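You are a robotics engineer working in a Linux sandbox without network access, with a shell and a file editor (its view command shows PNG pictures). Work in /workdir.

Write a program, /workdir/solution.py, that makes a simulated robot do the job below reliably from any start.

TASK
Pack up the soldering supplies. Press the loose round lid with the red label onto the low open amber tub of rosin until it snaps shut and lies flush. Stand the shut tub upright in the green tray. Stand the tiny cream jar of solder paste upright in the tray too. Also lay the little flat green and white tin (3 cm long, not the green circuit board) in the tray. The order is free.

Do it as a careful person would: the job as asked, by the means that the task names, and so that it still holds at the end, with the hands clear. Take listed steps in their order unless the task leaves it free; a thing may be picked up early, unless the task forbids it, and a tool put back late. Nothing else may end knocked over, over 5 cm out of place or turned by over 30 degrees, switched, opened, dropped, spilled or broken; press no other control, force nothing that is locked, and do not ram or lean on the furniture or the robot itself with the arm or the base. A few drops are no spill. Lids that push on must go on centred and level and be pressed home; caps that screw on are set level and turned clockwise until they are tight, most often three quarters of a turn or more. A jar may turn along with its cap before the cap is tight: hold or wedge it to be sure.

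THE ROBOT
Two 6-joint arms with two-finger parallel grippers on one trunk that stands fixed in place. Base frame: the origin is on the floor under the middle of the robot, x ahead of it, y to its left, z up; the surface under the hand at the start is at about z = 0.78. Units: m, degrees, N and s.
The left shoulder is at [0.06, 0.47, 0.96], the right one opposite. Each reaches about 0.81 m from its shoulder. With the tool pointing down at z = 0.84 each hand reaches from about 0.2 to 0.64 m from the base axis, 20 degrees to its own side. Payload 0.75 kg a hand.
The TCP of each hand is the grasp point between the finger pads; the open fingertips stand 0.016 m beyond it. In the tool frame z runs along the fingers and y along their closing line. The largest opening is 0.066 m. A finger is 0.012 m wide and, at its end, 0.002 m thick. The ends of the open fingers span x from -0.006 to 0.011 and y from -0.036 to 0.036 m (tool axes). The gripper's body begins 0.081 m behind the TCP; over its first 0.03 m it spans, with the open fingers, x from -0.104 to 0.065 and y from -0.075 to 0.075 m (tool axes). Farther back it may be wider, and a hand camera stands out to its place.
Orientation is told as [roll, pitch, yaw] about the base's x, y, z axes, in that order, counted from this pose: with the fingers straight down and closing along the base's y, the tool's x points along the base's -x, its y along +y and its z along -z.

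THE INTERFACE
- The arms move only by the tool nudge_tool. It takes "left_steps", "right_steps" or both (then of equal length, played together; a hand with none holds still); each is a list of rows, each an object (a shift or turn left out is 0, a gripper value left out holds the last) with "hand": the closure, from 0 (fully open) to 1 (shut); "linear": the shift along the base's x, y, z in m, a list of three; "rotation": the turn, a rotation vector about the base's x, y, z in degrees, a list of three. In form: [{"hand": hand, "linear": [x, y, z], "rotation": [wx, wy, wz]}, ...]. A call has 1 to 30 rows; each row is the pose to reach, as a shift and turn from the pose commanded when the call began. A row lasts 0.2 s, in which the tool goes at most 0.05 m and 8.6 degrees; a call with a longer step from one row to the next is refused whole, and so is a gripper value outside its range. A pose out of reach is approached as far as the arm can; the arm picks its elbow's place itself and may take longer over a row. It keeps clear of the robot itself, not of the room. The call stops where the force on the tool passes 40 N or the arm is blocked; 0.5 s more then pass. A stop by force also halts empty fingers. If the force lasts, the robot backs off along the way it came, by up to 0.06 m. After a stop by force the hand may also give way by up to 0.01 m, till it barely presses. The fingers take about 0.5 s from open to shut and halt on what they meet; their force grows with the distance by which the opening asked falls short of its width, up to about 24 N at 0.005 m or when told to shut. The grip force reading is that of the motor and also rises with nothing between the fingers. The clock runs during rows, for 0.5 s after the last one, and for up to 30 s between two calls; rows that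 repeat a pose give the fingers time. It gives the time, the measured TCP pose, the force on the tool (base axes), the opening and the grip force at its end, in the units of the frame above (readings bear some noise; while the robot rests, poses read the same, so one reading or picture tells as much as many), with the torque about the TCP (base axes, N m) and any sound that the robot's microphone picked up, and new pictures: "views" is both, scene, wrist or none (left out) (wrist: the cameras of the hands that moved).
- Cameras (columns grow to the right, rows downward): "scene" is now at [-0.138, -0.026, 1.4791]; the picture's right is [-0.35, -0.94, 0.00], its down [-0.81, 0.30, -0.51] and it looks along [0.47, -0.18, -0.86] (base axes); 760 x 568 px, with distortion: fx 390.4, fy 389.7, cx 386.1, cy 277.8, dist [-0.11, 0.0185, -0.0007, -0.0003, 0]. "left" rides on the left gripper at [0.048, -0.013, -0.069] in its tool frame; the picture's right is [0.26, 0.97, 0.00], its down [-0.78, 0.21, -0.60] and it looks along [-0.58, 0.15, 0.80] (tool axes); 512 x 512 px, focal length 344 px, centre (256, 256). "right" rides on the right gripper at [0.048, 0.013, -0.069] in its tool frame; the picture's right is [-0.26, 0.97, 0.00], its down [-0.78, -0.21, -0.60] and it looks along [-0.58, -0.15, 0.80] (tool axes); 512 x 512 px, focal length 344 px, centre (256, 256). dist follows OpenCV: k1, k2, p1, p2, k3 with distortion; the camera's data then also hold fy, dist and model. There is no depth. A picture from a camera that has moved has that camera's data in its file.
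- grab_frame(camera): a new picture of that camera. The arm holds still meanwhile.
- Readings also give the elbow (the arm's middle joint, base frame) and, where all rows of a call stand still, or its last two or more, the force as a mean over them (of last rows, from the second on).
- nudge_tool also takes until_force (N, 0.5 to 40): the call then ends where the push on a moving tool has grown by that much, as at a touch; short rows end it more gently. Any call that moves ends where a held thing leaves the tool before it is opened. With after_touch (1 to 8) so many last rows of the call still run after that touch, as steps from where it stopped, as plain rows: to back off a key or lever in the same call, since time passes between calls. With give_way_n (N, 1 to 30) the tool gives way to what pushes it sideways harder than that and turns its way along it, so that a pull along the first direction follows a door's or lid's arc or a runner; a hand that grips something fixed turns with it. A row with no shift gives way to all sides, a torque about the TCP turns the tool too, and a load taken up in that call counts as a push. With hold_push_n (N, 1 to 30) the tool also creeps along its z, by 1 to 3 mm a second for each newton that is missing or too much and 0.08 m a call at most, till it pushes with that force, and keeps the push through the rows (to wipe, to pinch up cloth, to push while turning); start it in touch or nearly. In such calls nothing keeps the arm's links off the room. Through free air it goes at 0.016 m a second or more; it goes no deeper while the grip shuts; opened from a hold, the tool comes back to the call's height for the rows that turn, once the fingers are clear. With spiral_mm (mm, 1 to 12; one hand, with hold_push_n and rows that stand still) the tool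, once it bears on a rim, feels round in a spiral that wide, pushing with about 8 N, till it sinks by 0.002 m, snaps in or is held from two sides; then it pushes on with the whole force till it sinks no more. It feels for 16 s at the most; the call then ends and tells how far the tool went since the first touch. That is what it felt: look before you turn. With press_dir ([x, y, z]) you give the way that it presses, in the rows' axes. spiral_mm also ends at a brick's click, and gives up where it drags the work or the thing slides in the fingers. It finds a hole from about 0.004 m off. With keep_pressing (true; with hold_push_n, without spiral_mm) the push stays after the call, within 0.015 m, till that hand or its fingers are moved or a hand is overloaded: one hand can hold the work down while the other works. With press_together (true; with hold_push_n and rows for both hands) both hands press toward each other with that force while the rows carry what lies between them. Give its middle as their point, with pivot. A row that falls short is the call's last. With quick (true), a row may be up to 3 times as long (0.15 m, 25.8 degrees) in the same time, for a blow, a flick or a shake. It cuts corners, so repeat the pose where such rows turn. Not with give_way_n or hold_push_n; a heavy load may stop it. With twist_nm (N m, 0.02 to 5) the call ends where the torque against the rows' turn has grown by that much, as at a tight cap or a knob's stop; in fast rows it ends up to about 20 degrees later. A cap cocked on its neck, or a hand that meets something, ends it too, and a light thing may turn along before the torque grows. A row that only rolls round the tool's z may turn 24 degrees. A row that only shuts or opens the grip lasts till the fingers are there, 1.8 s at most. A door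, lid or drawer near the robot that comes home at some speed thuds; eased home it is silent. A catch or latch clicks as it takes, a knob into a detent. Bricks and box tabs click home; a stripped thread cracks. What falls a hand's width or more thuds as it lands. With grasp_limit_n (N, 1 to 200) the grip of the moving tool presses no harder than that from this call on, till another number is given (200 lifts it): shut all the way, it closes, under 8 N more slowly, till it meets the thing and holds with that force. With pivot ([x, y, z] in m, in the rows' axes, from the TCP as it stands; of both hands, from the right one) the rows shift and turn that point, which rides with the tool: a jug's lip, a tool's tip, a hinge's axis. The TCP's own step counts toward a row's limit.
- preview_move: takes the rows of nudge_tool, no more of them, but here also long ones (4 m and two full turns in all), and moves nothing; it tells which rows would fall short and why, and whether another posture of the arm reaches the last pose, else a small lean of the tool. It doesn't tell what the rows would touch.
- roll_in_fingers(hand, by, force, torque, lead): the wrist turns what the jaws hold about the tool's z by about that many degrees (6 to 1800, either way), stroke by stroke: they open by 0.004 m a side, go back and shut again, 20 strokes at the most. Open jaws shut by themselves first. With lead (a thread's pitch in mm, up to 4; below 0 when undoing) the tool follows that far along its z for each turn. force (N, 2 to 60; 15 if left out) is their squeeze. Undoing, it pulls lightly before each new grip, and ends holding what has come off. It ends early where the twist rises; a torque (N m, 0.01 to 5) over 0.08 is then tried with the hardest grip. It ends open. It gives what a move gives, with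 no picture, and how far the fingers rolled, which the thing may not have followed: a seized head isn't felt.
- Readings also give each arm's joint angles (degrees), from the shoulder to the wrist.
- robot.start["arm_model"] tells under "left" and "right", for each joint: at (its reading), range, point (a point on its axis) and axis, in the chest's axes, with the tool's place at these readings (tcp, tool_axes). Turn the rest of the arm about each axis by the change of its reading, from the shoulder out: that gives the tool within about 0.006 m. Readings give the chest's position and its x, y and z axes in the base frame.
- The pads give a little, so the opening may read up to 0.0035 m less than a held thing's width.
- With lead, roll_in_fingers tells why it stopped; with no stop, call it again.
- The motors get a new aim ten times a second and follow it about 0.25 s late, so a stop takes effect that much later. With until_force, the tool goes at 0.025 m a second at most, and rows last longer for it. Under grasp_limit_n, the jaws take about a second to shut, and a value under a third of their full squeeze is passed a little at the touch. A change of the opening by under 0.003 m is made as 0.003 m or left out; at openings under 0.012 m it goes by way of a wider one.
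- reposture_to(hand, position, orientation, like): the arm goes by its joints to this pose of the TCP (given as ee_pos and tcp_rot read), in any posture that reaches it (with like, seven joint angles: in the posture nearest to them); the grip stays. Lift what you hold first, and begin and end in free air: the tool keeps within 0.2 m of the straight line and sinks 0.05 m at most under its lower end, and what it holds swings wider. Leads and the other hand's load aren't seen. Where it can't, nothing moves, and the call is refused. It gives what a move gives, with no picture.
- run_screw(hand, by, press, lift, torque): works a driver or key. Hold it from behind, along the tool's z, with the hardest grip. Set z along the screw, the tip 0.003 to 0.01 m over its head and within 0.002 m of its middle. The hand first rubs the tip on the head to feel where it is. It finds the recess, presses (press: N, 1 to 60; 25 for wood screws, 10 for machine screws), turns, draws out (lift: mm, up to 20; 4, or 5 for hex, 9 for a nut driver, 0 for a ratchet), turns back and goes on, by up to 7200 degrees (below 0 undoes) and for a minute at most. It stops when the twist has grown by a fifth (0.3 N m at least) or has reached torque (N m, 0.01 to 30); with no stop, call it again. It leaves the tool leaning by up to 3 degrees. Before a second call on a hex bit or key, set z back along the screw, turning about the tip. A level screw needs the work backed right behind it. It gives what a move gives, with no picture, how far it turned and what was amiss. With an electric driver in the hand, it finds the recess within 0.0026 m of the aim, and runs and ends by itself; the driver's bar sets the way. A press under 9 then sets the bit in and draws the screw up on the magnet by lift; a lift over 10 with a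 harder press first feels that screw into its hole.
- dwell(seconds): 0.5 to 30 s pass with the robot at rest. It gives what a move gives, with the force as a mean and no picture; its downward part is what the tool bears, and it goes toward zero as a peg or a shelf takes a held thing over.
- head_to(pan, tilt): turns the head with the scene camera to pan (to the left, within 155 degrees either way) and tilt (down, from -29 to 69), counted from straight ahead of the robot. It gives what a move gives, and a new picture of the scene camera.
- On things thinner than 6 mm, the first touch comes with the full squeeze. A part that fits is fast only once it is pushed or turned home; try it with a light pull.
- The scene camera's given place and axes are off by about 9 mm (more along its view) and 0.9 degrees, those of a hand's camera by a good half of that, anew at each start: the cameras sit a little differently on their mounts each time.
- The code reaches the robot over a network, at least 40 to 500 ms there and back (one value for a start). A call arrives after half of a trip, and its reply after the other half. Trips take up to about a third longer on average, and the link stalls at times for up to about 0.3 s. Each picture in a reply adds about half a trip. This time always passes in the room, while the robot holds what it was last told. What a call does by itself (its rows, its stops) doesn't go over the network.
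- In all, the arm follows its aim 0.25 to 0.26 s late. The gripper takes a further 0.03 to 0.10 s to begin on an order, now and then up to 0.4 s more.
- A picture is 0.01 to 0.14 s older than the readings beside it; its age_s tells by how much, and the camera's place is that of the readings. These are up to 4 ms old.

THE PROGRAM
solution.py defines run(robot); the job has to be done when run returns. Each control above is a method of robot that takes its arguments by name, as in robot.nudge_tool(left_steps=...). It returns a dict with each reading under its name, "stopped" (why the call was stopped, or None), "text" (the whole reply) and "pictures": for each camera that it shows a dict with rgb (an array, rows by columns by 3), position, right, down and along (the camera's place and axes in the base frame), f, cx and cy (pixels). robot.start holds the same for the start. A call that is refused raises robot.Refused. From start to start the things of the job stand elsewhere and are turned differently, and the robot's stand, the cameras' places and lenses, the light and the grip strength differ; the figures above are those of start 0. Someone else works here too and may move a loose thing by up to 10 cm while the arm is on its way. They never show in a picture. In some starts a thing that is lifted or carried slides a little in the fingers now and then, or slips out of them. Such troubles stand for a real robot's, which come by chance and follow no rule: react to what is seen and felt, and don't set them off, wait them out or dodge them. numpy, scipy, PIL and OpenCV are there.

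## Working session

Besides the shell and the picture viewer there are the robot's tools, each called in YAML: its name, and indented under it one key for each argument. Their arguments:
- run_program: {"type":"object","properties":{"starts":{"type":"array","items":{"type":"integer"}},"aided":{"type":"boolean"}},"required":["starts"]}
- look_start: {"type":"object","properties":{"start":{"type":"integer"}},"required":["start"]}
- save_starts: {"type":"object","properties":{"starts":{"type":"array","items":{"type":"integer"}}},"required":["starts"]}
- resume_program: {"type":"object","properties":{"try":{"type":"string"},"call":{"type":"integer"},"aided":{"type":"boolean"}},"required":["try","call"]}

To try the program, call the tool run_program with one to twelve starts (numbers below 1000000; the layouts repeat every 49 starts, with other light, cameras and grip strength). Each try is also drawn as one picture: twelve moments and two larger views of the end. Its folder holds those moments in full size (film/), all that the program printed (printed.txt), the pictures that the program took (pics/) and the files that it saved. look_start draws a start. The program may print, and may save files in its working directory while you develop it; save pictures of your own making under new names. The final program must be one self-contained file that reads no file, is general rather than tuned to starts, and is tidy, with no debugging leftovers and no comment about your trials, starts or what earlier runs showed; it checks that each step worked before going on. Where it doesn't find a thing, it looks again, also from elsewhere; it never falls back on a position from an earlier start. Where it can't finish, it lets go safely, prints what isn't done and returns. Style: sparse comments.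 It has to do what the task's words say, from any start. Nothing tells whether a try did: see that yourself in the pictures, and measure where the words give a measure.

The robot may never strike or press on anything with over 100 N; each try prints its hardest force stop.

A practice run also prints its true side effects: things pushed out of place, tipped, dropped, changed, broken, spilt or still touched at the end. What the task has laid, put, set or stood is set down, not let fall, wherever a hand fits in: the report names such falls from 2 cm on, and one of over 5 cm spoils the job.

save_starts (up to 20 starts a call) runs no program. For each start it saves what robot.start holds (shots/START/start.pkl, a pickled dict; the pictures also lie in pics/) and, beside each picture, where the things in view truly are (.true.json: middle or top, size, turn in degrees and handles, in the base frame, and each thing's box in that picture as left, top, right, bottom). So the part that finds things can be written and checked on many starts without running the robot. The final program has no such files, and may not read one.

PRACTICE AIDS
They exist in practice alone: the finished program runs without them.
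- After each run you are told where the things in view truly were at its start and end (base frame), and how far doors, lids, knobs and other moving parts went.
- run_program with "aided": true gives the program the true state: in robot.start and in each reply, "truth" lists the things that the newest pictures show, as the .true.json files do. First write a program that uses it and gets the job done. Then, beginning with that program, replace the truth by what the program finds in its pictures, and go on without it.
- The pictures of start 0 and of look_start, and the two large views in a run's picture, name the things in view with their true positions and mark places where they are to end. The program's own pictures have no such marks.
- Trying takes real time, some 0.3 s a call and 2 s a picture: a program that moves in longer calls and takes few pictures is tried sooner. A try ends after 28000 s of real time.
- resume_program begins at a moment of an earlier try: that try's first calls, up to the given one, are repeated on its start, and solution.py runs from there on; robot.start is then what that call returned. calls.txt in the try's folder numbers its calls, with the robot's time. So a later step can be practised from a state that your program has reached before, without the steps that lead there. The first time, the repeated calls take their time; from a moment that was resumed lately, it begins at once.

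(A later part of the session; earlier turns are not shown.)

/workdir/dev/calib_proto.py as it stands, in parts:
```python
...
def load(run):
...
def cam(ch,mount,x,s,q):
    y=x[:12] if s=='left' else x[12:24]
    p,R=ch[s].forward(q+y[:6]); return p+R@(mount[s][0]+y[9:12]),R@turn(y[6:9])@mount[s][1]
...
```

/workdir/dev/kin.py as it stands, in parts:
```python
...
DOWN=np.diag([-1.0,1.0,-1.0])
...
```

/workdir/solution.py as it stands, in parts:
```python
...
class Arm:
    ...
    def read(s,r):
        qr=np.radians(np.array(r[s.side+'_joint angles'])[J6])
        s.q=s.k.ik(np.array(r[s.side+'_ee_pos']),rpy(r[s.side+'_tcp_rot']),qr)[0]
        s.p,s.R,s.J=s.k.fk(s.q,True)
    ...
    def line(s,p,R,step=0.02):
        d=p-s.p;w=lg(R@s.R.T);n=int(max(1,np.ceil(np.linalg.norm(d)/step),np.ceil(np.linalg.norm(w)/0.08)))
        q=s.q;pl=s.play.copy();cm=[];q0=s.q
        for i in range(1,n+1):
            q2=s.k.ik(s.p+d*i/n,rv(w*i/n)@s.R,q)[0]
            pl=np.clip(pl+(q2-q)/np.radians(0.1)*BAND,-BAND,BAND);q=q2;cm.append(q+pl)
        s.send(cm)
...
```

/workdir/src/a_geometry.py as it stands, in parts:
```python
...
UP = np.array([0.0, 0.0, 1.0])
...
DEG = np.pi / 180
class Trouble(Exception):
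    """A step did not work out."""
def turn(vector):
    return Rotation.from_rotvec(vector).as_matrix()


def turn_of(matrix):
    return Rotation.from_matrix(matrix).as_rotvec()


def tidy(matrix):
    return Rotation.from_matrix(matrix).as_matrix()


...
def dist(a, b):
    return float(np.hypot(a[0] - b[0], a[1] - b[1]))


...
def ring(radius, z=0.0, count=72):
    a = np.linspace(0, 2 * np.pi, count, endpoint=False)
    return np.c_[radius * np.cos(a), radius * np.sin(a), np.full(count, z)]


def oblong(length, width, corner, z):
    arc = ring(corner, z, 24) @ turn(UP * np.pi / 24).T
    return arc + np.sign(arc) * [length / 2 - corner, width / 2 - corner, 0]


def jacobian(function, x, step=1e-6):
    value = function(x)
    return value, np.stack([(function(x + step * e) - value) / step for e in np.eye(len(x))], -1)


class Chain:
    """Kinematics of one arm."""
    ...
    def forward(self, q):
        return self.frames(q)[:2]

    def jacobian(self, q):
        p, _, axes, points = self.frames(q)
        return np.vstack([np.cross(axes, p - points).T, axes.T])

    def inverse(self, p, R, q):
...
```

```bash
cd /workdir; cat > src/b_view.py <<'E'


FINGER_TIP = 0.0155
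FINGER_MIDDLE = 0.0033
OPEN = 0.066
WOOD = np.array([120.0, 101.0, 84.0])


def finger_shape(sign, gap, margin=0.0, length=0.06):
    """Corners of one finger in the tool frame."""
    corners = []
    for h in (0.0, length):
        for x in (-0.002 - 0.36 * h - margin, 0.0086 + 0.25 * h + margin):
            for y in (-margin, 0.002 + 0.5 * h + margin):
                corners.append([x, sign * (gap / 2 + y), FINGER_TIP - h + margin])
    return np.array(corners)


class View:
    """A picture with its camera's pose and colour maps that do not depend on the light."""

    def __init__(self, picture, table, pose=None, mount=None, gap=OPEN):
        self.rgb = np.asarray(picture["rgb"])
        self.c, self.R = pose or self.stated_pose(picture)
        self.focal = np.array([picture["f"], picture.get("fy", picture["f"])])
        self.centre = np.array([picture["cx"], picture["cy"]]) - 0.5
        self.distortion = picture.get("dist")
        self.table = table
        self.clear = np.ones(self.rgb.shape[:2], np.uint8)
        if mount:
            for sign in (-1, 1):
                corners = self.pixels((finger_shape(sign, gap, 0.0015, 0.055) - mount[0]) @ mount[1])
                cv2.fillConvexPoly(self.clear, cv2.convexHull(corners.astype(np.int32)), 0)
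            self.clear[int(0.8 * len(self.clear)):] = 0
        self.balance()

    @staticmethod
    def stated_pose(picture):
        axes = np.array([picture["right"], picture["down"], picture["along"]]).T
        return np.array(picture["position"], float), tidy(axes)

    def pixels(self, local):
        xy = local[..., :2] / np.maximum(local[..., 2:], 1e-3)
        if self.distortion is not None:
            r2 = np.minimum((xy ** 2).sum(-1, keepdims=True), 2.5)
            xy = xy * (1 + self.distortion[0] * r2 + self.distortion[1] * r2 ** 2)
        return xy * self.focal + self.centre

    def project(self, points):
        return self.pixels((points - self.c) @ self.R)

    @staticmethod
    def sample(image, pixels, order=1):
        return map_coordinates(image, [pixels[..., 1], pixels[..., 0]], order=order, mode="constant")

    def sees(self, points):
        return self.sample(self.clear, self.project(points), 0) > 0

    def balance(self):
        plan = Plan((0.38, 0.0), 0.3, 0.004, self.table)
        pixels = plan.of(self, self.rgb)[plan.of(self, self.clear) > 0].astype(float) + 1
        rg, gb = np.log(pixels[:, 0] / pixels[:, 1]), np.log(pixels[:, 1] / pixels[:, 2])
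        wood = (rg > 0.05) & (rg < 0.4) & (gb > 0.03) & (gb < 0.5)
        gain = WOOD / np.median(pixels[wood], 0) if wood.sum() > 60 else np.ones(3)
        r, g, b = np.moveaxis(cv2.GaussianBlur(self.rgb * gain, (0, 0), 0.6).astype(np.float32) + 4, -1, 0)
        self.light = (r + g + b) / np.float32(WOOD.sum() + 12)
        self.warm = (r - g) / (r + g)
        self.yellow = (g - b) / (g + b)

    def colour(self, name):
        """How much each pixel has of a colour, from 0 to 1."""
        def above(values, low, high):
            return np.clip((values - low) / (high - low), 0, 1)

        if name == "red":
            return above(self.warm - 0.3 * self.yellow, 0.12, 0.5)
        if name == "amber":
            return above(self.yellow, 0.15, 0.45) * above(self.warm, -0.06, 0.0) * above(-self.warm, -0.35, -0.25)
        if name == "gold":
            return np.maximum(self.colour("red"), self.colour("amber"))
        if name == "green":
            return above(-self.warm, -0.02, 0.16) * above(self.yellow, -0.08, -0.02)
        if name == "cream":
            return above(self.light, 1.15, 1.6) * above(-np.abs(self.warm - 0.04), -0.1, -0.06) * above(
                -np.abs(self.yellow - 0.11), -0.2, -0.13)
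        return above(-np.abs(self.warm - 0.085), -0.075, -0.05) * above(
            -np.abs(self.yellow - 0.09), -0.13, -0.08) * above(self.light, 0.25, 0.4)


class Plan:
    """A square grid on a level plane, onto which pictures are drawn as seen from above."""

    def __init__(self, centre, half, cell, z):
        self.cell = cell
        self.corner = np.array(centre[:2]) - half
        steps = np.arange(int(2 * half / cell) + 1) * cell
        x, y = np.meshgrid(self.corner[0] + steps, self.corner[1] + steps)
        self.points = np.dstack([x, y, np.full_like(x, z)])
        self.view = self.pixels = None

    def of(self, view, image):
        if view is not self.view:
            self.view, self.pixels = view, np.clip(view.project(self.points), -9, 9999).astype(np.float32)
        return cv2.remap(image, self.pixels, None, cv2.INTER_LINEAR)

    def place(self, cells):
        return self.corner + np.asarray(cells) * self.cell

    def mean(self, image, outer, inner=0.0):
        n = int(outer / self.cell) + 1
        r = np.hypot(*np.mgrid[-n:n + 1, -n:n + 1]) * self.cell
        kernel = ((r <= outer) & (r >= inner)).astype(np.float32)
        return cv2.filter2D(image.astype(np.float32), -1, kernel / kernel.sum(), borderType=cv2.BORDER_CONSTANT)


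def outline_edges(view, image, points, reach, count=90):
    """Looks across the outline of the projected points for the edge where the image falls off."""
    pixels = view.project(points)
    hull = cv2.convexHull(pixels.astype(np.float32), returnPoints=False).ravel()
    following = np.roll(hull, -1)
    sides = pixels[following] - pixels[hull]
    lengths = np.linalg.norm(sides, axis=1) + 1e-9
    ends = np.cumsum(lengths)
    along = (np.arange(count) + 0.5) / count * ends[-1]
    side = np.searchsorted(ends, along)
    share = (1 - (ends[side] - along) / lengths[side])[:, None]
    first, second = hull[side], following[side]
    spots = pixels[first] + share * sides[side]
    normals = sides[side][:, ::-1] * [1, -1] / lengths[side][:, None]
    normals *= np.sign(((spots - spots.mean(0)) * normals).sum())
    scale = view.focal[0] / np.linalg.norm(points.mean(0) - view.c)
    offsets = np.arange(-1, 1.001, 0.025) * max(3.0, reach * scale)
    probes = spots[:, None] + offsets[:, None] * normals[:, None]
    step = offsets[1] - offsets[0]
    fall = -gaussian_filter1d(view.sample(image, probes), max(1.0, 1 / step), order=1, mode="nearest") / step
    visible = view.sample(view.clear, probes, 0).all(1)
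    found = spots + offsets[fall.argmax(1), None] * normals
    good = visible & (fall.max(1) > 0.03)

    def misses(moved):
        pixels = view.project(moved)
        return (((1 - share) * pixels[first] + share * pixels[second] - found) * normals).sum(1)[good]

    return misses, int(visible.sum()), count


def fit_outline(views, parts, x, spread, reaches):
    """Fits x so that each part (colour, x -> points) has the outline that the views show.

    Gives x, the share of the visible outline that agrees, and the share that is visible.
    """
    start, x = np.array(x, float), np.array(x, float)
    prior = 1 / np.array(spread) ** 2
    images = [(view, view.colour(colour), shape) for view in views for colour, shape in parts]
    for reach in reaches:
        edges = [(outline_edges(view, image, shape(x), reach), shape) for view, image, shape in images]

        def misses(y):
            return np.concatenate([edge[0](shape(y)) for edge, shape in edges])

        for _ in range(4):
            r, J = jacobian(misses, x)
            if len(r) < 10:
                return x, 0.0, 0.0
            weights = 1 / (1 + (r / max(0.5, 1.5 * np.median(np.abs(r)))) ** 2)
            x -= np.linalg.solve((J.T * weights) @ J + np.diag(prior), (J.T * weights) @ r + prior * (x - start))
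    visible, total = np.sum([edge[1:] for edge, _ in edges], 0)
    return x, (np.abs(misses(x)) < 1.6).sum() / visible, visible / total
E
cat > dev/lib.py <<'E'
import glob,sys,pickle,time,json
for _f in sorted(glob.glob('/workdir/src/[a-y]_*.py')): exec(compile(open(_f).read(),_f,'exec'))
np.set_printoptions(precision=2,suppress=True,linewidth=200,sign=' ')
def truth(s):
    th={}
    for c in ['scene','left','right']:
        for t in json.load(open(f'/workdir/shots/{s}/pics/000_{c}.true.json'))['things']:
            n=t['name']
            if n=='lid': n='lid' if t['size'][0]>0.05 else 'jarlid'
            th[{'rosin tub':'tub','solder wick tin':'tin','solder paste jar':'jar','tray for finished repairs':'tray'}.get(n,n)]=t
    return th
E
cat > dev/dims.py <<'E'
from lib import *
import calib_proto as cp
run='004_start0'
st,ch,mount,V=cp.load(run);x=pickle.load(open(f'../runs/{run}/x.pkl','rb'))
W=[]
for s,q,p,t in V[::2]:
    y=x[:12] if s=='left' else x[12:24]
    W.append(View(p,0.78,cp.cam(ch,mount,x,s,q),(mount[s][0]+y[9:12],turn(y[6:9])@mount[s][1])))
def go(name,col,shape,x0,rad,reaches=(0.004,0.003,0.002,0.001),sp=0.01):
    vs=[v for v in W if v.sees(ring(rad,0.79)+[x0[0],x0[1],0]).mean()>0.7 and np.linalg.norm(v.c-[x0[0],x0[1],0.79])<0.3][:14]
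    r=fit_outline(vs,[(col,shape)],x0,sp*np.ones(len(x0)),reaches); print(name,len(vs),r[0]*1000,np.round(r[1:],2)); return r[0],vs
L,vs=go('label','red',lambda x:ring(x[2],x[3])+[x[0],x[1],0],[0.28,0.15,0.0175,0.788],0.03)
go('lid','gold',lambda x:np.vstack([ring(x[2],x[3]),ring(x[4],0.78)])+[x[0],x[1],0],[0.28,0.15,0.03,0.788,0.03],0.03)
T,vs=go('tub','amber',lambda x:np.vstack([ring(x[2],x[3]),ring(x[4],0.78)])+[x[0],x[1],0],[0.368,0.081,0.0275,0.802,0.027],0.03)
go('jar','cream',lambda x:np.vstack([ring(x[2],x[3]),ring(x[2],0.802),ring(x[4],0.78)])+[x[0],x[1],0],[0.25,0.01,0.0155,0.811,0.0135],0.02)
go('tin','green',lambda x:oblong(x[2],x[3],0.002,x[4])@turn(UP*x[5]).T+[x[0],x[1],0],[0.335,-0.003,0.026,0.018,0.786,-154*DEG],0.02,sp=0.05)
go('tray','green',lambda x:np.vstack([oblong(x[2],x[3],0.006,x[4]),oblong(x[6],x[7],0.006,0.78)])@turn(UP*x[5]).T+[x[0],x[1],0],[0.395,-0.15,0.1,0.19,0.806,-56*DEG,0.1,0.19],0.06,(0.008,0.006,0.003,0.002),0.05)
o=[]
for v in (W[3],W[14],W[22]):
    im=v.rgb[:,:,::-1].copy(); im[v.clear==0]//=2; im[v.clear==0,0]+=80
    c=(np.dstack([v.colour('cream'),v.colour('green'),v.colour('red')])*255+v.colour('amber')[...,None]*[0,130,200]+v.colour('wood')[...,None]*50).clip(0,255).astype(np.uint8)
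    o.append(np.vstack([im,c]))
cv2.imwrite('m.png',cv2.resize(np.hstack(o),None,fx=0.8,fy=0.8,interpolation=cv2.INTER_AREA))
E
cd dev; time python3 dims.py
```

```text
label 3 [ 276.21  150.38   18.98  788.39] [ 1.    0.82]
lid 3 [ 276.47  150.57   31.29  786.97   30.92] [ 0.99  0.7 ]
tub 14 [ 364.69   80.95   29.22  801.32   27.26] [ 0.96  0.97]
jar 5 [ 246.09   12.43   13.54  810.49   13.94] [ 0.42  0.85]
tin 14 [  331.2     -3.14    27.87    20.27   786.31 -2685.37] [ 0.92  1.  ]
tray 9 [ 391.07 -150.48  101.25  190.25  805.21 -972.17   98.93  189.73] [ 0.91  0.58]
real	0m7.179s
user	0m5.889s
sys	0m1.477s
```

View /workdir/dev/m.png

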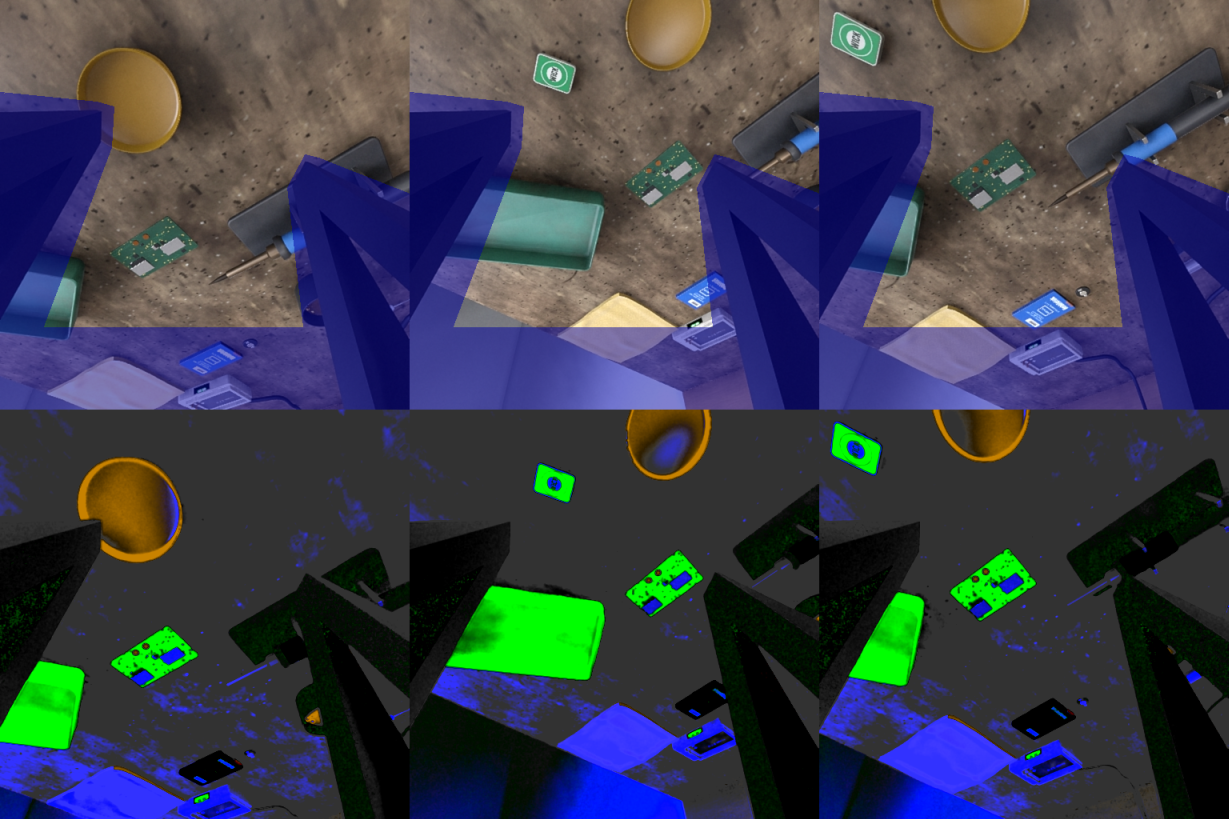

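```bash
cd /workdir; cat > src/c_arm.py <<'E'


# How far each joint's aim has to lead before friction lets it move.
SLACK = np.array([0.14, 1.2, 0.5, 0.15, 0.28, 0.25]) * DEG


def facing(heading, tilt=0.0, bank=0.0):
    """The tool pointing down, its camera looking along the heading, its fingers leaning that way by tilt."""
    return turn(UP * heading) @ turn([0, -tilt, 0]) @ turn([bank, 0, 0]) @ DOWN


class Arm:
    """Moves one arm by its readings, making up for friction and for the offsets of its joints."""

    def __init__(self, robot, side):
        self.robot, self.side = robot, side
        self.sign = 1 if side == "left" else -1
        self.stated = Chain(robot.start, side)
        self.true = Chain(robot.start, side)
        c, R = View.stated_pose(robot.start["pictures"][side])
        self.stated_mount = (self.stated.R0.T @ (c - self.stated.p0), self.stated.R0.T @ R)
        self.mount = self.stated_mount
        self.bias, self.slack = np.zeros(3), np.zeros(6)
        self.read(robot.start)

    def read(self, reply):
        self.reply = reply
        p = np.array(reply[self.side + "_ee_pos"])
        R = Rotation.from_euler("xyz", reply[self.side + "_tcp_rot"], degrees=True).as_matrix() @ DOWN
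        picture = (reply.get("pictures") or {}).get(self.side)
        if picture:
            c, camera = View.stated_pose(picture)
            R = camera @ self.stated_mount[1].T
            self.bias = c - R @ self.stated_mount[0] - p
        self.q = self.stated.inverse(p + self.bias, R, np.array(reply[self.side + "_joint angles"])[JOINTS] * DEG)
        self.p, self.R = self.true.forward(self.q)
        self.gap = reply[self.side + "_finger_gap"]

    def send(self, aims, hand=None, **options):
        """Plays joint aims as rows; tells why the call was stopped, if it was."""
        p0, R0 = self.stated.forward(self.q + self.slack)
        rows = []
        for aim in aims:
            p, R = self.stated.forward(aim)
            rows.append({"linear": (p - p0).tolist(), "rotation": (turn_of(R @ R0.T) / DEG).tolist()})
            if hand is not None:
                rows[-1]["hand"] = float(hand)
        before = self.q
        self.read(self.robot.nudge_tool(**{self.side + "_steps": rows}, **options))
        moved = self.q - before
        slack = np.zeros(6) if self.reply["stopped"] else aims[-1] - self.q
        sliding = np.clip(np.abs(moved) / (0.4 * DEG) - 0.2, 0, 1)
        self.slack = np.clip(slack + sliding * (np.sign(moved) * SLACK - slack), -1.5 * SLACK, 1.5 * SLACK)
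        return self.reply["stopped"]

    def hold(self, rows=1, hand=None, **options):
        return self.send([self.q + self.slack] * rows, hand, **options)

    def set_gap(self, gap, **options):
        self.hold(2, np.clip(1 - gap / OPEN, 0, 1), **options)

    def path(self, p, R, step):
        shift, twist = p - self.p, turn_of(R @ self.R.T)
        count = int(max(1, np.ceil(np.linalg.norm(shift) / step), np.ceil(np.linalg.norm(twist) / (5 * DEG))))
        q, slack, aims = self.q, self.slack, []
        for share in np.arange(1, count + 1) / count:
            ahead = self.true.inverse(self.p + share * shift, turn(share * twist) @ self.R, q)
            change = np.clip((ahead - q) / (0.1 * DEG) * SLACK, -2 * SLACK, 2 * SLACK)
            q, slack = ahead, np.clip(slack + change, -SLACK, SLACK)
            aims.append(q + slack)
        return aims

    def move(self, p, R=None, step=0.022):
        R = self.R if R is None else R
        stops = 0
        while stops < 3:
            aims = self.path(p, R, step)
            if self.send(aims[:30]):
                stops, step = stops + 1, step / 2
            elif len(aims) <= 30:
                return
        raise Trouble(f"the {self.side} arm is held up")

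    def trim(self, p, R):
        """One small correction; the stiff shoulder rests where the other joints can do it."""
        error, J = np.r_[p - self.p, turn_of(R @ self.R.T)], self.true.jacobian(self.q)
        change = np.linalg.solve(J, error)
        if abs(change[1]) < 0.35 * DEG:
            weights, others = np.array([1, 1, 1, 0.04, 0.04, 0.04]), [0, 2, 3, 4, 5]
            change[1] = 0
            change[others] = np.linalg.lstsq(J[:, others] * weights[:, None], error * weights, rcond=None)[0]
        way = np.sign(change) * (np.abs(change) > np.array([0.025, 0.05, 0.04, 0.12, 0.07, 0.3]) * DEG)
        slack = np.where(way != 0, way * np.maximum(way * self.slack, 0.8 * SLACK),
                         np.clip(self.slack, -0.5 * SLACK, 0.5 * SLACK))
        return self.send([self.q + np.clip(0.9 * change * np.abs(way), -2 * DEG, 2 * DEG) + slack])

    def error(self, p, R):
        """How far the tool is from p: along its heading, along its closing line, and up."""
        across = R[:, 1]
        return np.array([np.cross(across, UP), across, UP]) @ (self.p - p)

    def settle(self, p, R, tolerance, tries=12):
        for _ in range(tries):
            if np.all(np.abs(self.error(p, R)) <= tolerance) and np.linalg.norm(turn_of(R @ self.R.T)) < 1.2 * DEG:
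                return True
            self.trim(p, R)
        return bool(np.all(np.abs(self.error(p, R)) <= tolerance))

    def view(self, table):
        self.hold(views="wrist")
        pose = self.p + self.R @ self.mount[0], self.R @ self.mount[1]
        return View(self.reply["pictures"][self.side], table, pose, self.mount, self.gap)

    def outward(self, xy):
        return np.arctan2(xy[1] - self.true.shoulder[1], xy[0] - self.true.shoulder[0])

    def stretch(self, p, R):
        """The distance from the shoulder to the wrist."""
        return np.linalg.norm(p - self.true.hand_length * R[:, 2] - self.true.shoulder)
E
cat > src/d_calib.py <<'E'


def grain(view):
    """Marks of the wood grain: their rays from the camera, descriptors and places on the table."""
    ray = view.R @ [0, -0.2, 1]
    plan = Plan(view.c + ray * (view.table - view.c[2]) / ray[2], 0.19, 0.0007, view.table)
    wood = (cv2.blur(view.colour("wood"), (5, 5)) > 0.6).astype(np.uint8) & view.clear
    wood = cv2.erode(cv2.morphologyEx(wood, cv2.MORPH_CLOSE, np.ones((5, 5))), np.ones((11, 11)), borderValue=0)
    image = plan.of(view, np.clip(view.light * 110, 0, 255).astype(np.uint8))
    marks, descriptors = cv2.SIFT_create(1200, contrastThreshold=0.008).detectAndCompute(image, plan.of(view, wood))
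    places = plan.place(np.reshape([mark.pt for mark in marks], (-1, 2)))
    local = (np.c_[places, np.full(len(places), view.table)] - view.c) @ view.R
    return local / local[:, 2:], descriptors, places


def shared_grain(first, second):
    if min(len(first[0]), len(second[0])) < 30:
        return None
    pairs = np.array([(a.queryIdx, a.trainIdx) for a, b in cv2.BFMatcher().knnMatch(first[1], second[1], k=2)
                      if a.distance < 0.8 * b.distance and dist(first[2][a.queryIdx], second[2][a.trainIdx]) < 0.12])
    if len(pairs) < 20:
        return None
    _, agree = cv2.findHomography(first[2][pairs[:, 0]], second[2][pairs[:, 1]], cv2.RANSAC, 0.0009)
    if agree is None or agree.sum() < 20:
        return None
    pairs = np.random.default_rng(0).permutation(pairs[agree.ravel() > 0])[:60]
    return first[0][pairs[:, 0]], second[0][pairs[:, 1]]


def fit_arms(arms, shots, table):
    """Finds the joints' offsets, the cameras' mounts and the table's height under which all shots agree."""
    links = [(i, j, shared_grain(shots[i]["grain"], shots[j]["grain"]))
             for i, j in itertools.combinations(range(len(shots)), 2)]
    links = [link for link in links if link[2]]
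    linked = [shots[k]["arm"] for k in {k for link in links for k in link[:2]}]
    if any(linked.count(arm) < 5 for arm in arms):
        return None

    def mount(arm, y):
        return arm.stated_mount[0] + y[9:12], turn(y[6:9]) @ arm.stated_mount[1]

    def misses(x):
        cameras, out = [], []
        for shot in shots:
            y = x[12 * arms.index(shot["arm"]):]
            (p, R), (c, camera) = shot["arm"].stated.forward(shot["q"] + y[:6]), mount(shot["arm"], y)
            cameras.append((p + R @ c, R @ camera))
        for i, j, (a, b) in links:
            rays = a @ cameras[i][1].T
            points = cameras[i][0] + rays * (table + x[-1] - cameras[i][0][2]) / rays[:, 2:]
            local = (points - cameras[j][0]) @ cameras[j][1]
            out.append((local[:, :2] / local[:, 2:] - b[:, :2]).ravel())
        return np.concatenate(out) * shots[0]["view"].focal[0]

    prior = 60 / np.array(([0.02, 0.004, 0.004, 0.04, 0.04, 0.04] + [0.008] * 3 + [0.004] * 3) * 2 + [0.002]) ** 2
    x = np.zeros(25)
    for _ in range(10):
        r, J = jacobian(misses, x)
        weights = 4 / (1 + (r / max(0.7, 3 * np.median(np.abs(r)))) ** 2)
        x -= np.linalg.solve((J.T * weights) @ J + np.diag(prior), (J.T * weights) @ r + prior * x)
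    if np.median(np.abs(misses(x))) > 0.8:
        return None
    for k, arm in enumerate(arms):
        y = x[12 * k:]
        c, camera = mount(arm, y)
        shift, twist = fit_fingers([shot["view"] for shot in shots if shot["arm"] is arm], c, camera)
        arm.true.q0 = arm.stated.q0 - y[:6]
        arm.true.p0, arm.true.R0 = arm.stated.p0 + arm.stated.R0 @ shift, arm.stated.R0 @ twist
        arm.mount = twist.T @ (c - shift), twist.T @ camera
        arm.p, arm.R = arm.true.forward(arm.q)
    return table + x[-1]


def fit_fingers(views, c, camera):
    """Where the open fingertips are seen to be, as a shift and a turn of the tool frame."""
    view = views[0]
    image = np.median([np.log(v.light * (1 + v.warm) ** 2) for v in views], 0)
    lines = []
    for sign in (-1, 1):
        corner = np.array([-0.00175, sign * 0.03283, 0.0152])
        lines += [(sign, corner, corner + [0.0105, 0, 0]),
                  (sign, corner, corner + 0.035 * np.array([-0.359, sign * 0.099, -1]))]

    def spots(x):
        share = np.linspace(0.15, 0.85, 14)[:, None]
        points = np.array([a + share * (b - a) for _, a, b in lines]) @ turn(UP * x[3]).T + x[:3]
        return view.pixels((points - c) @ camera)

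    x, prior = np.zeros(4), 1 / np.array([0.001, 0.001, 0.001, 0.02]) ** 2
    for reach in (14, 8, 3):
        pixels = spots(x)
        normals = (pixels[:, -1] - pixels[:, 0])[:, ::-1] * [1, -1]
        normals *= -(np.sign(normals[:, 0]) * [line[0] for line in lines] / np.linalg.norm(normals, axis=1))[:, None]
        offsets = np.arange(-reach, reach, 0.1)
        profiles = view.sample(image, pixels[:, :, None] + offsets[:, None] * normals[:, None, None])
        found = offsets[gaussian_filter1d(profiles, 7, order=1, mode="nearest").argmax(-1)]
        for _ in range(4):
            r, J = jacobian(lambda y: (((spots(y) - pixels) * normals[:, None]).sum(-1) - found).ravel(), x)
            weights = 1 / (1 + (r / max(0.5, np.median(np.abs(r)))) ** 2)
            x -= np.linalg.solve((J.T * weights) @ J + np.diag(prior), (J.T * weights) @ r + prior * x)
    if np.median(np.abs(r)) > 0.7:
        x[:] = 0
    return x[:3], turn(UP * x[3])
E
cat > src/z_dev.py <<'E'


import pickle, time
np.set_printoptions(precision=2,suppress=True,linewidth=200,sign=' ')
SURVEY=[(0.26,0.15,0.22,50,-5,0),(0.36,0.17,0.16,-35,0,0),(0.42,0.13,0.13,5,25,0),(0.33,0.05,0.17,30,10,15),(0.30,0.12,0.12,0,-10,-12),(0.24,0.10,0.2,-15,0,0),(0.33,0.24,0.14,20,-10,0)]
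def names(tr):
    th={}
    for t in tr:
        n=t['name']
        if n=='lid': n='lid' if t['size'][0]>0.05 else 'jarlid'
        th[{'rosin tub':'tub','solder wick tin':'tin','solder paste jar':'jar','tray for finished repairs':'tray'}.get(n,n)]=t
    return th
def park(a): 
    p=np.array([0.33,a.sign*0.42,1.0]); a.move(p,facing(a.outward(p)))
def calibrate(robot,arms):
    shots=[];table=0.78
    for a in arms: a.move(at(a.p,max(a.p[2],1.0)))
    park(arms[1])
    for a in arms:
        for x,y,h,yaw,tilt,bank in SURVEY:
            p=np.array([x,a.sign*y,table+h]); a.move(p,facing(a.outward(p)+a.sign*yaw*DEG,tilt*DEG,a.sign*bank*DEG))
            v=a.view(table); shots.append(dict(arm=a,q=a.q,view=v,grain=grain(v),pic=a.reply['pictures'][a.side],truth=a.reply.get('truth')))
        park(a)
    t=time.time();table=fit_arms(arms,shots,table); print('table',table,round(time.time()-t,1))
    for a in arms: print(a.side,(a.stated.q0-a.true.q0)/DEG,'mount',(a.mount[0])*1000,'finger',a.stated.R0.T@(a.true.p0-a.stated.p0)*1000,turn_of(a.stated.R0.T@a.true.R0)[2]/DEG)
    return table,shots
def run(robot):
    arms=[Arm(robot,s) for s in ('left','right')]
    table,shots=calibrate(robot,arms)
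    D=[]
    for s in shots:
        a=s['arm'];p,R=a.true.forward(s['q']);D.append(('survey',a.side,s['pic'],(p+R@a.mount[0],R@a.mount[1]),a.mount,names(s['truth'])))
    r=robot.head_to(pan=0,tilt=54);T=names(r['truth']);D.append(('scene','',r['pictures']['scene'],None,None,T))
    for a in arms:
        for n in ('lid','tub','tin','jar','tray'):
            xy=T[n]['centre'];r=dist(xy,a.true.shoulder)
            if r>0.66: continue
            tilt=np.arcsin(np.clip((r-0.54)/0.2,0,1))
            for h,yaw in ((0.2,0.3),(0.11,0),(0.07,-0.2)) if n!='tray' else ((0.22,0),(0.13,0)):
                R=facing(a.outward(xy)+yaw,tilt);p=at(xy,table+0.01)-R[:,2]*h+R[:,0]*0.15*h
                a.move(p,R);v=a.view(table);T.update(names(a.reply['truth']))
                if a.reply['stopped']: print('stop')
                D.append((n,a.side,a.reply['pictures'][a.side],(v.c,v.R),a.mount,dict(T)))
            a.move(at(a.p,0.9))
        park(a)
    pickle.dump((table,D),open('log.pkl','wb'))
E
cat > build.sh <<'E'
#!/bin/bash
cd /workdir; if [ "$1" = dev ]; then cat src/[a-z]_*.py > solution.py; else cat src/[a-y]_*.py > solution.py; fi; python3 -m py_compile solution.py && rm -rf __pycache__
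E
chmod +x build.sh; ./build.sh dev
```

```text
(no output)
```

run_program:
  starts: [6,23]
  aided: true

```text
start 6: the program ran to its end; ended at 143 s after 90 calls; force stops 0; side effects: none; picture: runs/008_start6/film.png
truly, at the start (base frame, m): rosin tub middle [0.514, 0.081, 0.791], turned 68.0 degrees; solder wick tin middle [0.501, 0.002, 0.783], turned 94.0 degrees; finished tray top [0.519, -0.24, 0.784], turned 8.0 degrees; solder paste jar middle [0.35, -0.04, 0.795], turned -90.0 degrees; lid middle [0.38, 0.1, 0.784], turned -90.0 degrees; lid middle [0.35, -0.04, 0.807], turned -90.0 degrees; soldering iron middle [0.615, 0.076, 0.811], turned 0.0 degrees; tray for finished repairs middle [0.519, -0.24, 0.793], turned 8.0 degrees; iron rest middle [0.615, 0.085, 0.8], turned -90.0 degrees; speaker board middle [0.575, -0.05, 0.781], turned -90.0 degrees; iron cord middle [0.602, 0.348, 0.786]; brass wool middle [0.725, 0.05, 0.794]; brass wool pot middle [0.725, 0.05, 0.795], turned -90.0 degrees
truly, at the end (base frame, m): rosin tub middle [0.464, 0.093, 0.791], turned 68.0 degrees; solder wick tin middle [0.501, 0.002, 0.783], turned 94.0 degrees; finished tray top [0.519, -0.24, 0.784], turned 8.0 degrees; solder paste jar middle [0.35, -0.04, 0.795], turned -90.0 degrees; tray for finished repairs middle [0.519, -0.24, 0.793], turned 8.0 degrees; iron cord middle [0.602, 0.348, 0.786]; lid middle [0.38, 0.1, 0.784], turned -90.0 degrees; lid middle [0.35, -0.04, 0.807], turned -90.0 degrees; station heat knob middle [0.699, 0.364, 0.807], turned to -120.0 degrees (shut -120.0, open 120.0); SIM adapter middle [0.682, 0.373, 0.781], turned 4.0 degrees
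truly, parts that move: station heat knob turns from -120 (shut) to 120 (open) degrees: -120 at the start, -120 to -120 on the way, -120 at the end
table 0.7790998303175183 3.5
left [-0.84 -0.12  0.14  3.01 -0.36  4.21] mount [ 47.69 -12.93 -71.12] finger [ 0.21  0.19  0.07] 0.34172447609389717
right [-0.11  0.21 -0.13 -0.18  0.52 -0.3 ] mount [ 49.62   8.31 -67.85] finger [ 0.86  0.37  0.98] 0.08563660511299603

start 23: the program ran to its end; ended at 148 s after 83 calls; force stops 0; side effects: none; picture: runs/008_start23/film.png
truly, at the start (base frame, m): rosin tub middle [0.518, 0.1, 0.791], turned 159.0 degrees; solder wick tin middle [0.371, -0.045, 0.783], turned 60.0 degrees; finished tray top [0.434, -0.181, 0.784], turned 40.0 degrees; solder paste jar middle [0.35, 0.01, 0.795], turned -90.0 degrees; tray for finished repairs middle [0.434, -0.181, 0.793], turned 40.0 degrees; lid middle [0.35, 0.01, 0.807], turned -90.0 degrees; USB cable middle [0.671, 0.932, 1.118]; USB cable middle [0.689, 0.938, 1.101]; USB cable plug middle [0.668, 0.928, 0.898], turned -92.0 degrees; USB cable middle [0.712, 0.934, 1.096]
truly, at the end (base frame, m): rosin tub middle [0.518, 0.1, 0.791], turned 159.0 degrees; solder wick tin middle [0.371, -0.045, 0.783], turned 60.0 degrees; finished tray top [0.434, -0.181, 0.784], turned 40.0 degrees; solder paste jar middle [0.35, 0.01, 0.795], turned -90.0 degrees; tray for finished repairs middle [0.434, -0.181, 0.793], turned 40.0 degrees; lid middle [0.38, 0.15, 0.784], turned -90.0 degrees; iron cord middle [0.602, 0.398, 0.786]; station heat knob middle [0.699, 0.414, 0.807], turned to -120.0 degrees (shut -120.0, open 120.0)
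truly, parts that move: station heat knob turns from -120 (shut) to 120 (open) degrees: -120 at the start, -120 to -120 on the way, -120 at the end
table 0.7799060362700668 2.9
left [-0.14  0.15 -0.31  3.35 -2.63  0.93] mount [ 53.   -16.5  -80.65] finger [ 0.72  0.32 -0.03] -0.04591262307555215
right [-1.04 -0.07  0.29 -0.12  0.98 -0.42] mount [ 55.02   4.01 -75.62] finger [ 0.54 -0.75  0.08] 0.5832131343020749
```

```bash
cd /workdir/dev; cat > chk.py <<'E'
from lib import *
for s in (6,23):
    st=pickle.load(open(f'../shots/{s}/start.pkl','rb'))
    for side in ('left','right'):
        ch=Chain(st,side);c,R=View.stated_pose(st['pictures'][side]);print(s,side,ch.R0.T@(c-ch.p0)*1000,st['pictures'][side]['f'])
for run in sys.argv[1:]:
    table,D=pickle.load(open(f'../runs/{run}/log.pkl','rb'))
    for n,side,pic,pose,mount,T in D:
        if n not in('lid','tub','tin'): continue
        v=View(pic,table,pose,mount);c=np.array(T[n]['centre']);c[2]=table
        if n=='lid': r=fit_outline([v],[('red',lambda x:ring(0.019,0.008)+x)],c,[0.01]*3,(0.008,0.004,0.002,0.001))
        if n=='tub': r=fit_outline([v],[('amber',lambda x:np.vstack([ring(0.0292,0.0214),ring(0.0273)])+x)],c,[0.01]*3,(0.008,0.004,0.002,0.001))
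        if n=='tin': r=fit_outline([v],[('green',lambda x:oblong(0.0278,0.0202,0.002,0.0062)@turn(UP*T[n]['yaw']*DEG).T+x)],c,[0.01]*3,(0.008,0.004,0.002,0.001))
        w=(r[0]+[0,0,{'lid':.008,'tub':.02,'tin':.006}[n]]-v.c);fixed=r[0]+w*(table-r[0][2])/w[2]
        print(run,n,side,(r[0]-c)*1000,'fixed z',(fixed-c)[:2]*1000,np.round(r[1:],2))
E
python3 chk.py 008_start6 008_start23
```

```text
6 left [ 47.45 -12.67 -69.63] 343.9
6 right [ 47.66  13.18 -69.32] 343.9
23 left [ 46.42 -12.23 -66.85] 343.9
23 right [ 47.89  12.06 -69.43] 343.9
008_start6 lid left [ 0.86 -2.49 -2.26] fixed z [ 0.26 -2.19] [ 1.  1.]
008_start6 lid left [ 0.61 -1.99 -0.19] fixed z [ 0.55 -1.94] [ 1.  1.]
008_start6 lid left [ 0.71 -2.18 -0.19] fixed z [ 0.66 -2.12] [ 1.  1.]
008_start6 tub left [ 2.78 -3.24 -3.26] fixed z [ 0.7  -2.54] [ 0.98  1.  ]
008_start6 tub left [ 1.09 -2.68 -0.72] fixed z [ 0.58 -2.33] [ 0.97  1.  ]
008_start6 tub left [ 0.97 -2.14  0.33] fixed z [ 1.02 -2.31] [ 0.98  0.6 ]
008_start6 tin left [-3.11 -0.51  3.86] fixed z [ 0.45 -2.24] [ 1.  1.]
008_start6 tin left [-1.26 -0.82  1.74] fixed z [ 0.32 -2.28] [ 1.  1.]
008_start6 tin left [-0.51 -1.32  1.26] fixed z [ 0.57 -2.66] [ 1.  1.]
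008_start6 lid right [ 0.75  0.16 -2.61] fixed z [-0.04 -3.15] [ 1.  1.]
008_start6 lid right [ 0.75 -1.47 -1.58] fixed z [-0.44 -3.26] [ 1.  1.]
008_start6 lid right [ 0.72 -1.64 -1.43] fixed z [-0.92 -3.24] [ 1.  1.]
008_start6 tin right [-2.3  -5.71  3.49] fixed z [-0.54 -2.4 ] [ 1.  1.]
008_start6 tin right [-2.28 -4.22  1.62] fixed z [-0.75 -2.79] [ 1.  1.]
008_start6 tin right [-2.44 -3.37  1.  ] fixed z [-1.26 -2.65] [ 1.  1.]
008_start23 lid left [ 5.71 -7.28 -0.36] fixed z [ 5.6  -7.24] [ 1.  1.]
008_start23 lid left [ 5.28 -6.78  0.96] fixed z [ 5.61 -7.02] [ 1.  1.]
008_start23 lid left [ 5.35 -6.55  0.53] fixed z [ 5.55 -6.72] [ 1.  1.]
008_start23 tub left [ 4.88 -8.22  1.68] fixed z [ 5.9  -8.55] [ 0.89  1.  ]
008_start23 tub left [ 4.68 -8.41  1.21] fixed z [ 5.49 -8.93] [ 0.93  1.  ]
008_start23 tub left [ 5.   -8.89  0.99] fixed z [ 5.62 -9.48] [ 0.94  1.  ]
008_start23 tin left [-0.87 -4.24  6.01] fixed z [ 2.4  -6.66] [ 1.  1.]
008_start23 tin left [ 1.15 -4.29  3.57] fixed z [ 2.9 -6.5] [ 0.99  1.  ]
008_start23 tin left [ 2.32 -5.22  1.96] fixed z [ 3.13 -6.74] [ 1.  1.]
008_start23 tin right [ 1.56 -8.48  7.59] fixed z [ 2.47 -6.42] [ 1.  1.]
008_start23 tin right [ 1.56 -7.52  3.98] fixed z [ 2.59 -6.47] [ 1.  1.]
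008_start23 tin right [ 1.4  -7.13  2.61] fixed z [ 2.35 -6.5 ] [ 1.  1.]
```

```bash
cd /workdir/dev; python3 - <<'E'
from lib import *
for s in list(range(0,8))+[23,25,29]:
    st=pickle.load(open(f'../shots/{s}/start.pkl','rb'));o=[]
    for side in ('left','right'):
        ch=Chain(st,side);c,R=View.stated_pose(st['pictures'][side])
        o+=[ch.R0.T@(c-ch.p0)*1000,(ch.p0-st[side+'_ee_pos'])*1000,(ch.R0.T@R)[:,2]*100]
    print(s,*o)
E
```

```text
0 [ 47.86 -13.57 -69.58] [ 0.1  0.   0.1] [-57.62  15.41  80.26] [ 47.    11.99 -69.52] [ 0.   0.1 -0.1] [-57.69 -15.1   80.27]
1 [ 47.63 -11.95 -69.62] [ 0.1  0.  -0. ] [-57.73  15.2   80.23] [ 48.77  12.78 -69.3 ] [ 0.   0.1  0. ] [-57.69 -15.34  80.23]
2 [ 47.49 -13.55 -69.53] [ 0.   0.   0.1] [-57.68  15.17  80.27] [ 46.93  12.69 -69.52] [-0.2  0.1  0. ] [-57.63 -15.36  80.27]
3 [ 48.08 -13.38 -69.4 ] [-0.2  0.  -0.1] [-57.77  15.24  80.19] [ 47.19  12.11 -69.29] [ 0.1  0.   0.1] [-57.69 -15.3   80.23]
4 [ 47.61 -13.18 -69.47] [ 0.1  0.2  0. ] [-57.69  15.17  80.26] [ 47.32  12.29 -69.53] [-0.1  0.  -0.1] [-57.69 -15.38  80.22]
5 [ 48.55 -12.14 -69.39] [ 0.1 -0.1  0. ] [-57.78  15.21  80.19] [ 48.45  12.04 -69.4 ] [-0.1  0.1  0. ] [-57.8  -15.32  80.16]
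6 [ 47.45 -12.67 -69.63] [ 0.2  0.1  0. ] [-57.65  15.28  80.27] [ 47.66  13.18 -69.32] [ 0.1 -0.1 -0. ] [-57.63 -15.3   80.28]
7 [ 46.95 -12.61 -69.55] [ 0.   0.2 -0.1] [-57.7   15.19  80.25] [ 47.76  13.35 -69.42] [ 0.   0.1  0. ] [-57.7  -15.38  80.22]
23 [ 46.42 -12.23 -66.85] [-0.2  0.1  0.1] [-57.8   15.28  80.16] [ 47.89  12.06 -69.43] [ 0.   0.  -0.1] [-57.78 -15.28  80.18]
25 [ 48.26 -12.87 -69.65] [-0.3  0.2 -0.2] [-57.84  15.36  80.12] [ 47.74  11.85 -69.18] [ 0.3 -0.1 -0.2] [-57.82 -15.21  80.16]
29 [ 47.55 -13.39 -69.63] [-0.2  0.2 -0.1] [-57.76  15.41  80.16] [ 51.1   13.32 -66.48] [ 0.2  0.1  0.2] [-57.81 -15.14  80.18]
```

```bash
cd /workdir; python3 - <<'E'
s=open('src/z_dev.py').read()
s=s.replace("truth=a.reply.get('truth')))","truth=a.reply.get('truth'),reply={k:v for k,v in a.reply.items() if k.startswith(a.side)}))")
s=s.replace("names(s['truth'])))","dict(names(s['truth']),reply=s['reply'])))")
s=s.replace("a.mount,dict(T)))","a.mount,dict(T,reply={k:v for k,v in a.reply.items() if k.startswith(a.side)})))")
s=s.replace("    for a in arms: print(a.side,(a.stated","    for a in []: print(a.side,(a.stated")
open('src/z_dev.py','w').write(s)
E
./build.sh dev
```

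```text
(no output)
```

run_program:
  starts: [23,29,14]
  aided: true

```text
start 23: the program ran to its end; ended at 147 s after 83 calls; force stops 0; side effects: none; picture: runs/009_start23/film.png
truly, at the start (base frame, m): rosin tub middle [0.518, 0.1, 0.791], turned 159.0 degrees; solder wick tin middle [0.371, -0.045, 0.783], turned 60.0 degrees; finished tray top [0.434, -0.181, 0.784], turned 40.0 degrees; solder paste jar middle [0.35, 0.01, 0.795], turned -90.0 degrees; tray for finished repairs middle [0.434, -0.181, 0.793], turned 40.0 degrees; lid middle [0.35, 0.01, 0.807], turned -90.0 degrees; USB cable middle [0.671, 0.932, 1.118]; USB cable middle [0.689, 0.938, 1.101]; USB cable plug middle [0.668, 0.928, 0.898], turned -92.0 degrees; USB cable middle [0.712, 0.934, 1.096]
truly, at the end (base frame, m): rosin tub middle [0.518, 0.1, 0.791], turned 159.0 degrees; solder wick tin middle [0.371, -0.045, 0.783], turned 60.0 degrees; finished tray top [0.434, -0.181, 0.784], turned 40.0 degrees; solder paste jar middle [0.35, 0.01, 0.795], turned -90.0 degrees; tray for finished repairs middle [0.434, -0.181, 0.793], turned 40.0 degrees; lid middle [0.38, 0.15, 0.784], turned -90.0 degrees; iron cord middle [0.602, 0.398, 0.786]; station heat knob middle [0.699, 0.414, 0.807], turned to -120.0 degrees (shut -120.0, open 120.0)
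truly, parts that move: station heat knob turns from -120 (shut) to 120 (open) degrees: -120 at the start, -120 to -120 on the way, -120 at the end
table 0.7801265113513013 2.1

start 29: the program ran to its end; ended at 149 s after 83 calls; force stops 0; side effects: none; picture: runs/009_start29/film.png
truly, at the start (base frame, m): rosin tub middle [0.524, 0.09, 0.791], turned -126.0 degrees; solder wick tin middle [0.493, -0.18, 0.783], turned 180.0 degrees; finished tray top [0.378, -0.174, 0.784], turned -2.0 degrees; solder paste jar middle [0.35, -0.04, 0.795], turned -90.0 degrees; tray for finished repairs middle [0.378, -0.174, 0.793], turned -2.0 degrees; charging socket middle [0.605, 0.695, 0.781], turned -80.0 degrees; yellow cloth middle [0.761, -0.284, 0.783], its own corners [[0.68, -0.212, 0.787], [0.69, -0.359, 0.783], [0.837, -0.354, 0.784], [0.824, -0.211, 0.783]], 100% lying open; earphone bud middle [0.646, 0.872, 1.078], turned -91.0 degrees; lid middle [0.35, -0.04, 0.807], turned -90.0 degrees; speaker board middle [0.575, -0.05, 0.781], turned -90.0 degrees; USB cable plug middle [0.689, 0.88, 0.863], turned -100.0 degrees; USB cable middle [0.671, 0.882, 1.118]; USB cable plug middle [0.71, 0.868, 0.859], turned -90.0 degrees; flux syringe middle [0.678, 0.892, 0.789], turned -155.0 degrees; earphone end middle [0.657, 0.876, 1.161], turned 74.0 degrees; USB cable middle [0.689, 0.888, 1.101]
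truly, at the end (base frame, m): rosin tub middle [0.524, 0.09, 0.791], turned -126.0 degrees; solder wick tin middle [0.493, -0.18, 0.783], turned 180.0 degrees; finished tray top [0.378, -0.174, 0.784], turned -2.0 degrees; solder paste jar middle [0.35, -0.04, 0.795], turned -90.0 degrees; tray for finished repairs middle [0.378, -0.174, 0.793], turned -2.0 degrees; iron cord middle [0.602, 0.348, 0.786]; lid middle [0.38, 0.1, 0.784], turned -90.0 degrees; station heat knob middle [0.699, 0.364, 0.807], turned to -120.0 degrees (shut -120.0, open 120.0); lid middle [0.35, -0.04, 0.807], turned -90.0 degrees; plastic card middle [0.716, 0.406, 0.78], turned -178.0 degrees
truly, parts that move: station heat knob turns from -120 (shut) to 120 (open) degrees: -120 at the start, -120 to -120 on the way, -120 at the end
table 0.7803701849169574 2.2

start 14: the program ran to its end; ended at 134 s after 83 calls; force stops 0; side effects: none; picture: runs/009_start14/film.png
truly, at the start (base frame, m): rosin tub middle [0.421, 0.19, 0.791], turned -13.0 degrees; solder wick tin middle [0.429, -0.021, 0.783], turned 19.0 degrees; finished tray top [0.314, -0.162, 0.784], turned -163.0 degrees; solder paste jar middle [0.3, 0.01, 0.795], turned -90.0 degrees; lid middle [0.33, 0.15, 0.784], turned -90.0 degrees; tray for finished repairs middle [0.314, -0.162, 0.793], turned -163.0 degrees; lid middle [0.3, 0.01, 0.807], turned -90.0 degrees; soldering iron middle [0.565, 0.126, 0.811], turned 0.0 degrees; iron rest middle [0.565, 0.135, 0.8], turned -90.0 degrees; speaker board middle [0.525, 0.0, 0.781], turned -90.0 degrees; iron cord middle [0.552, 0.398, 0.786]; brass wool middle [0.675, 0.1, 0.794]; brass wool pot middle [0.675, 0.1, 0.795], turned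 -90.0 degrees; screw dish middle [0.695, 0.2, 0.787], turned -90.0 degrees; station heat knob middle [0.649, 0.414, 0.807], turned to -120.0 degrees (shut -120.0, open 120.0); SIM adapter middle [0.632, 0.423, 0.781], turned 4.0 degrees
truly, at the end (base frame, m): rosin tub middle [0.421, 0.19, 0.791], turned -13.0 degrees; solder wick tin middle [0.429, -0.021, 0.783], turned 19.0 degrees; finished tray top [0.314, -0.162, 0.784], turned -163.0 degrees; solder paste jar middle [0.3, 0.01, 0.795], turned -90.0 degrees; iron cord middle [0.552, 0.398, 0.786]; tray for finished repairs middle [0.314, -0.162, 0.793], turned -163.0 degrees; lid middle [0.33, 0.15, 0.784], turned -90.0 degrees; station heat knob middle [0.649, 0.414, 0.807], turned to -120.0 degrees (shut -120.0, open 120.0); plastic card middle [0.666, 0.456, 0.78], turned -178.0 degrees; soldering iron middle [0.565, 0.126, 0.811], turned 0.0 degrees; soldering station middle [0.688, 0.394, 0.805], turned -148.0 degrees; sticker film middle [0.678, 0.503, 0.781], turned -166.0 degrees; iron rest middle [0.565, 0.135, 0.8], turned -90.0 degrees
truly, parts that move: station heat knob turns from -120 (shut) to 120 (open) degrees: -120 at the start, -120 to -120 on the way, -120 at the end
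table 0.7794995313089259 2.4
```

```bash
cd /workdir/dev; cat > chk2.py <<'E'
from lib import *
for s in (23,29,14):
    table,D=pickle.load(open(f'../runs/009_start{s}/log.pkl','rb'))
    for sd in ('left','right'):
        A=[];B=[];Y=[]
        for n,side,pic,pose,mount,T in D:
            if side!=sd: continue
            r=T['reply'];R=Rotation.from_euler('xyz',r[side+'_tcp_rot'],degrees=True).as_matrix()@DOWN
            A.append(np.c_[R,np.eye(3)]);B.append(pic['position']-np.array(r[side+'_ee_pos']));Y.append(R.T@B[-1])
        A=np.vstack(A);B=np.concatenate(B);x=np.linalg.lstsq(A,B,rcond=None)[0]
        print(s,sd,np.mean(Y,0)*1000,np.std(Y,0)*1000,'tool+base',x*1000,(A@x-B).reshape(-1,3).std(0)*1000)
        if s==23 and sd=='left': print((np.array(Y)*1000).T)
E
python3 chk2.py
```

```text
23 left [ 46.18 -12.58 -66.88] [ 0.2   0.2   0.15] tool+base [ 45.82 -12.14 -66.88  -0.61  -0.03  -0.04] [ 0.1   0.15  0.14]
[[ 46.33  45.71  46.39  46.29  46.32  46.02  46.43  46.2   46.07  46.25  46.35  46.32  46.31  46.22  46.03  45.92  46.28  46.2   45.73]
 [-12.23 -12.73 -12.53 -12.24 -12.57 -12.73 -12.18 -12.27 -12.64 -12.72 -12.81 -12.55 -12.78 -12.6  -12.7  -12.67 -12.65 -12.71 -12.77]
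 [-66.77 -66.94 -66.8  -66.77 -66.68 -67.   -66.73 -67.   -66.88 -66.91 -67.12 -66.79 -66.68 -67.21 -67.   -66.89 -66.71 -66.77 -67.03]]
23 right [ 48.21  12.46 -69.37] [ 0.15  0.19  0.14] tool+base [ 47.82  12.7  -69.76  -0.06  -0.48  -0.41] [ 0.08  0.15  0.12]
29 left [ 47.35 -13.15 -69.39] [ 0.19  0.25  0.15] tool+base [ 47.8  -12.78 -69.63   0.12  -0.64  -0.19] [ 0.12  0.16  0.13]
29 right [ 51.32  13.15 -66.46] [ 0.28  0.16  0.12] tool+base [ 51.48  13.66 -66.47   0.53  -0.23  -0.01] [ 0.13  0.18  0.15]
14 left [ 47.97 -11.99 -69.52] [ 0.28  0.22  0.14] tool+base [ 47.56 -12.72 -69.28   0.26   0.87   0.21] [ 0.12  0.13  0.11]
14 right [ 47.67  13.33 -69.35] [ 0.3   0.17  0.18] tool+base [ 47.61  12.67 -69.32  -0.59   0.4    0.01] [ 0.18  0.17  0.14]
```

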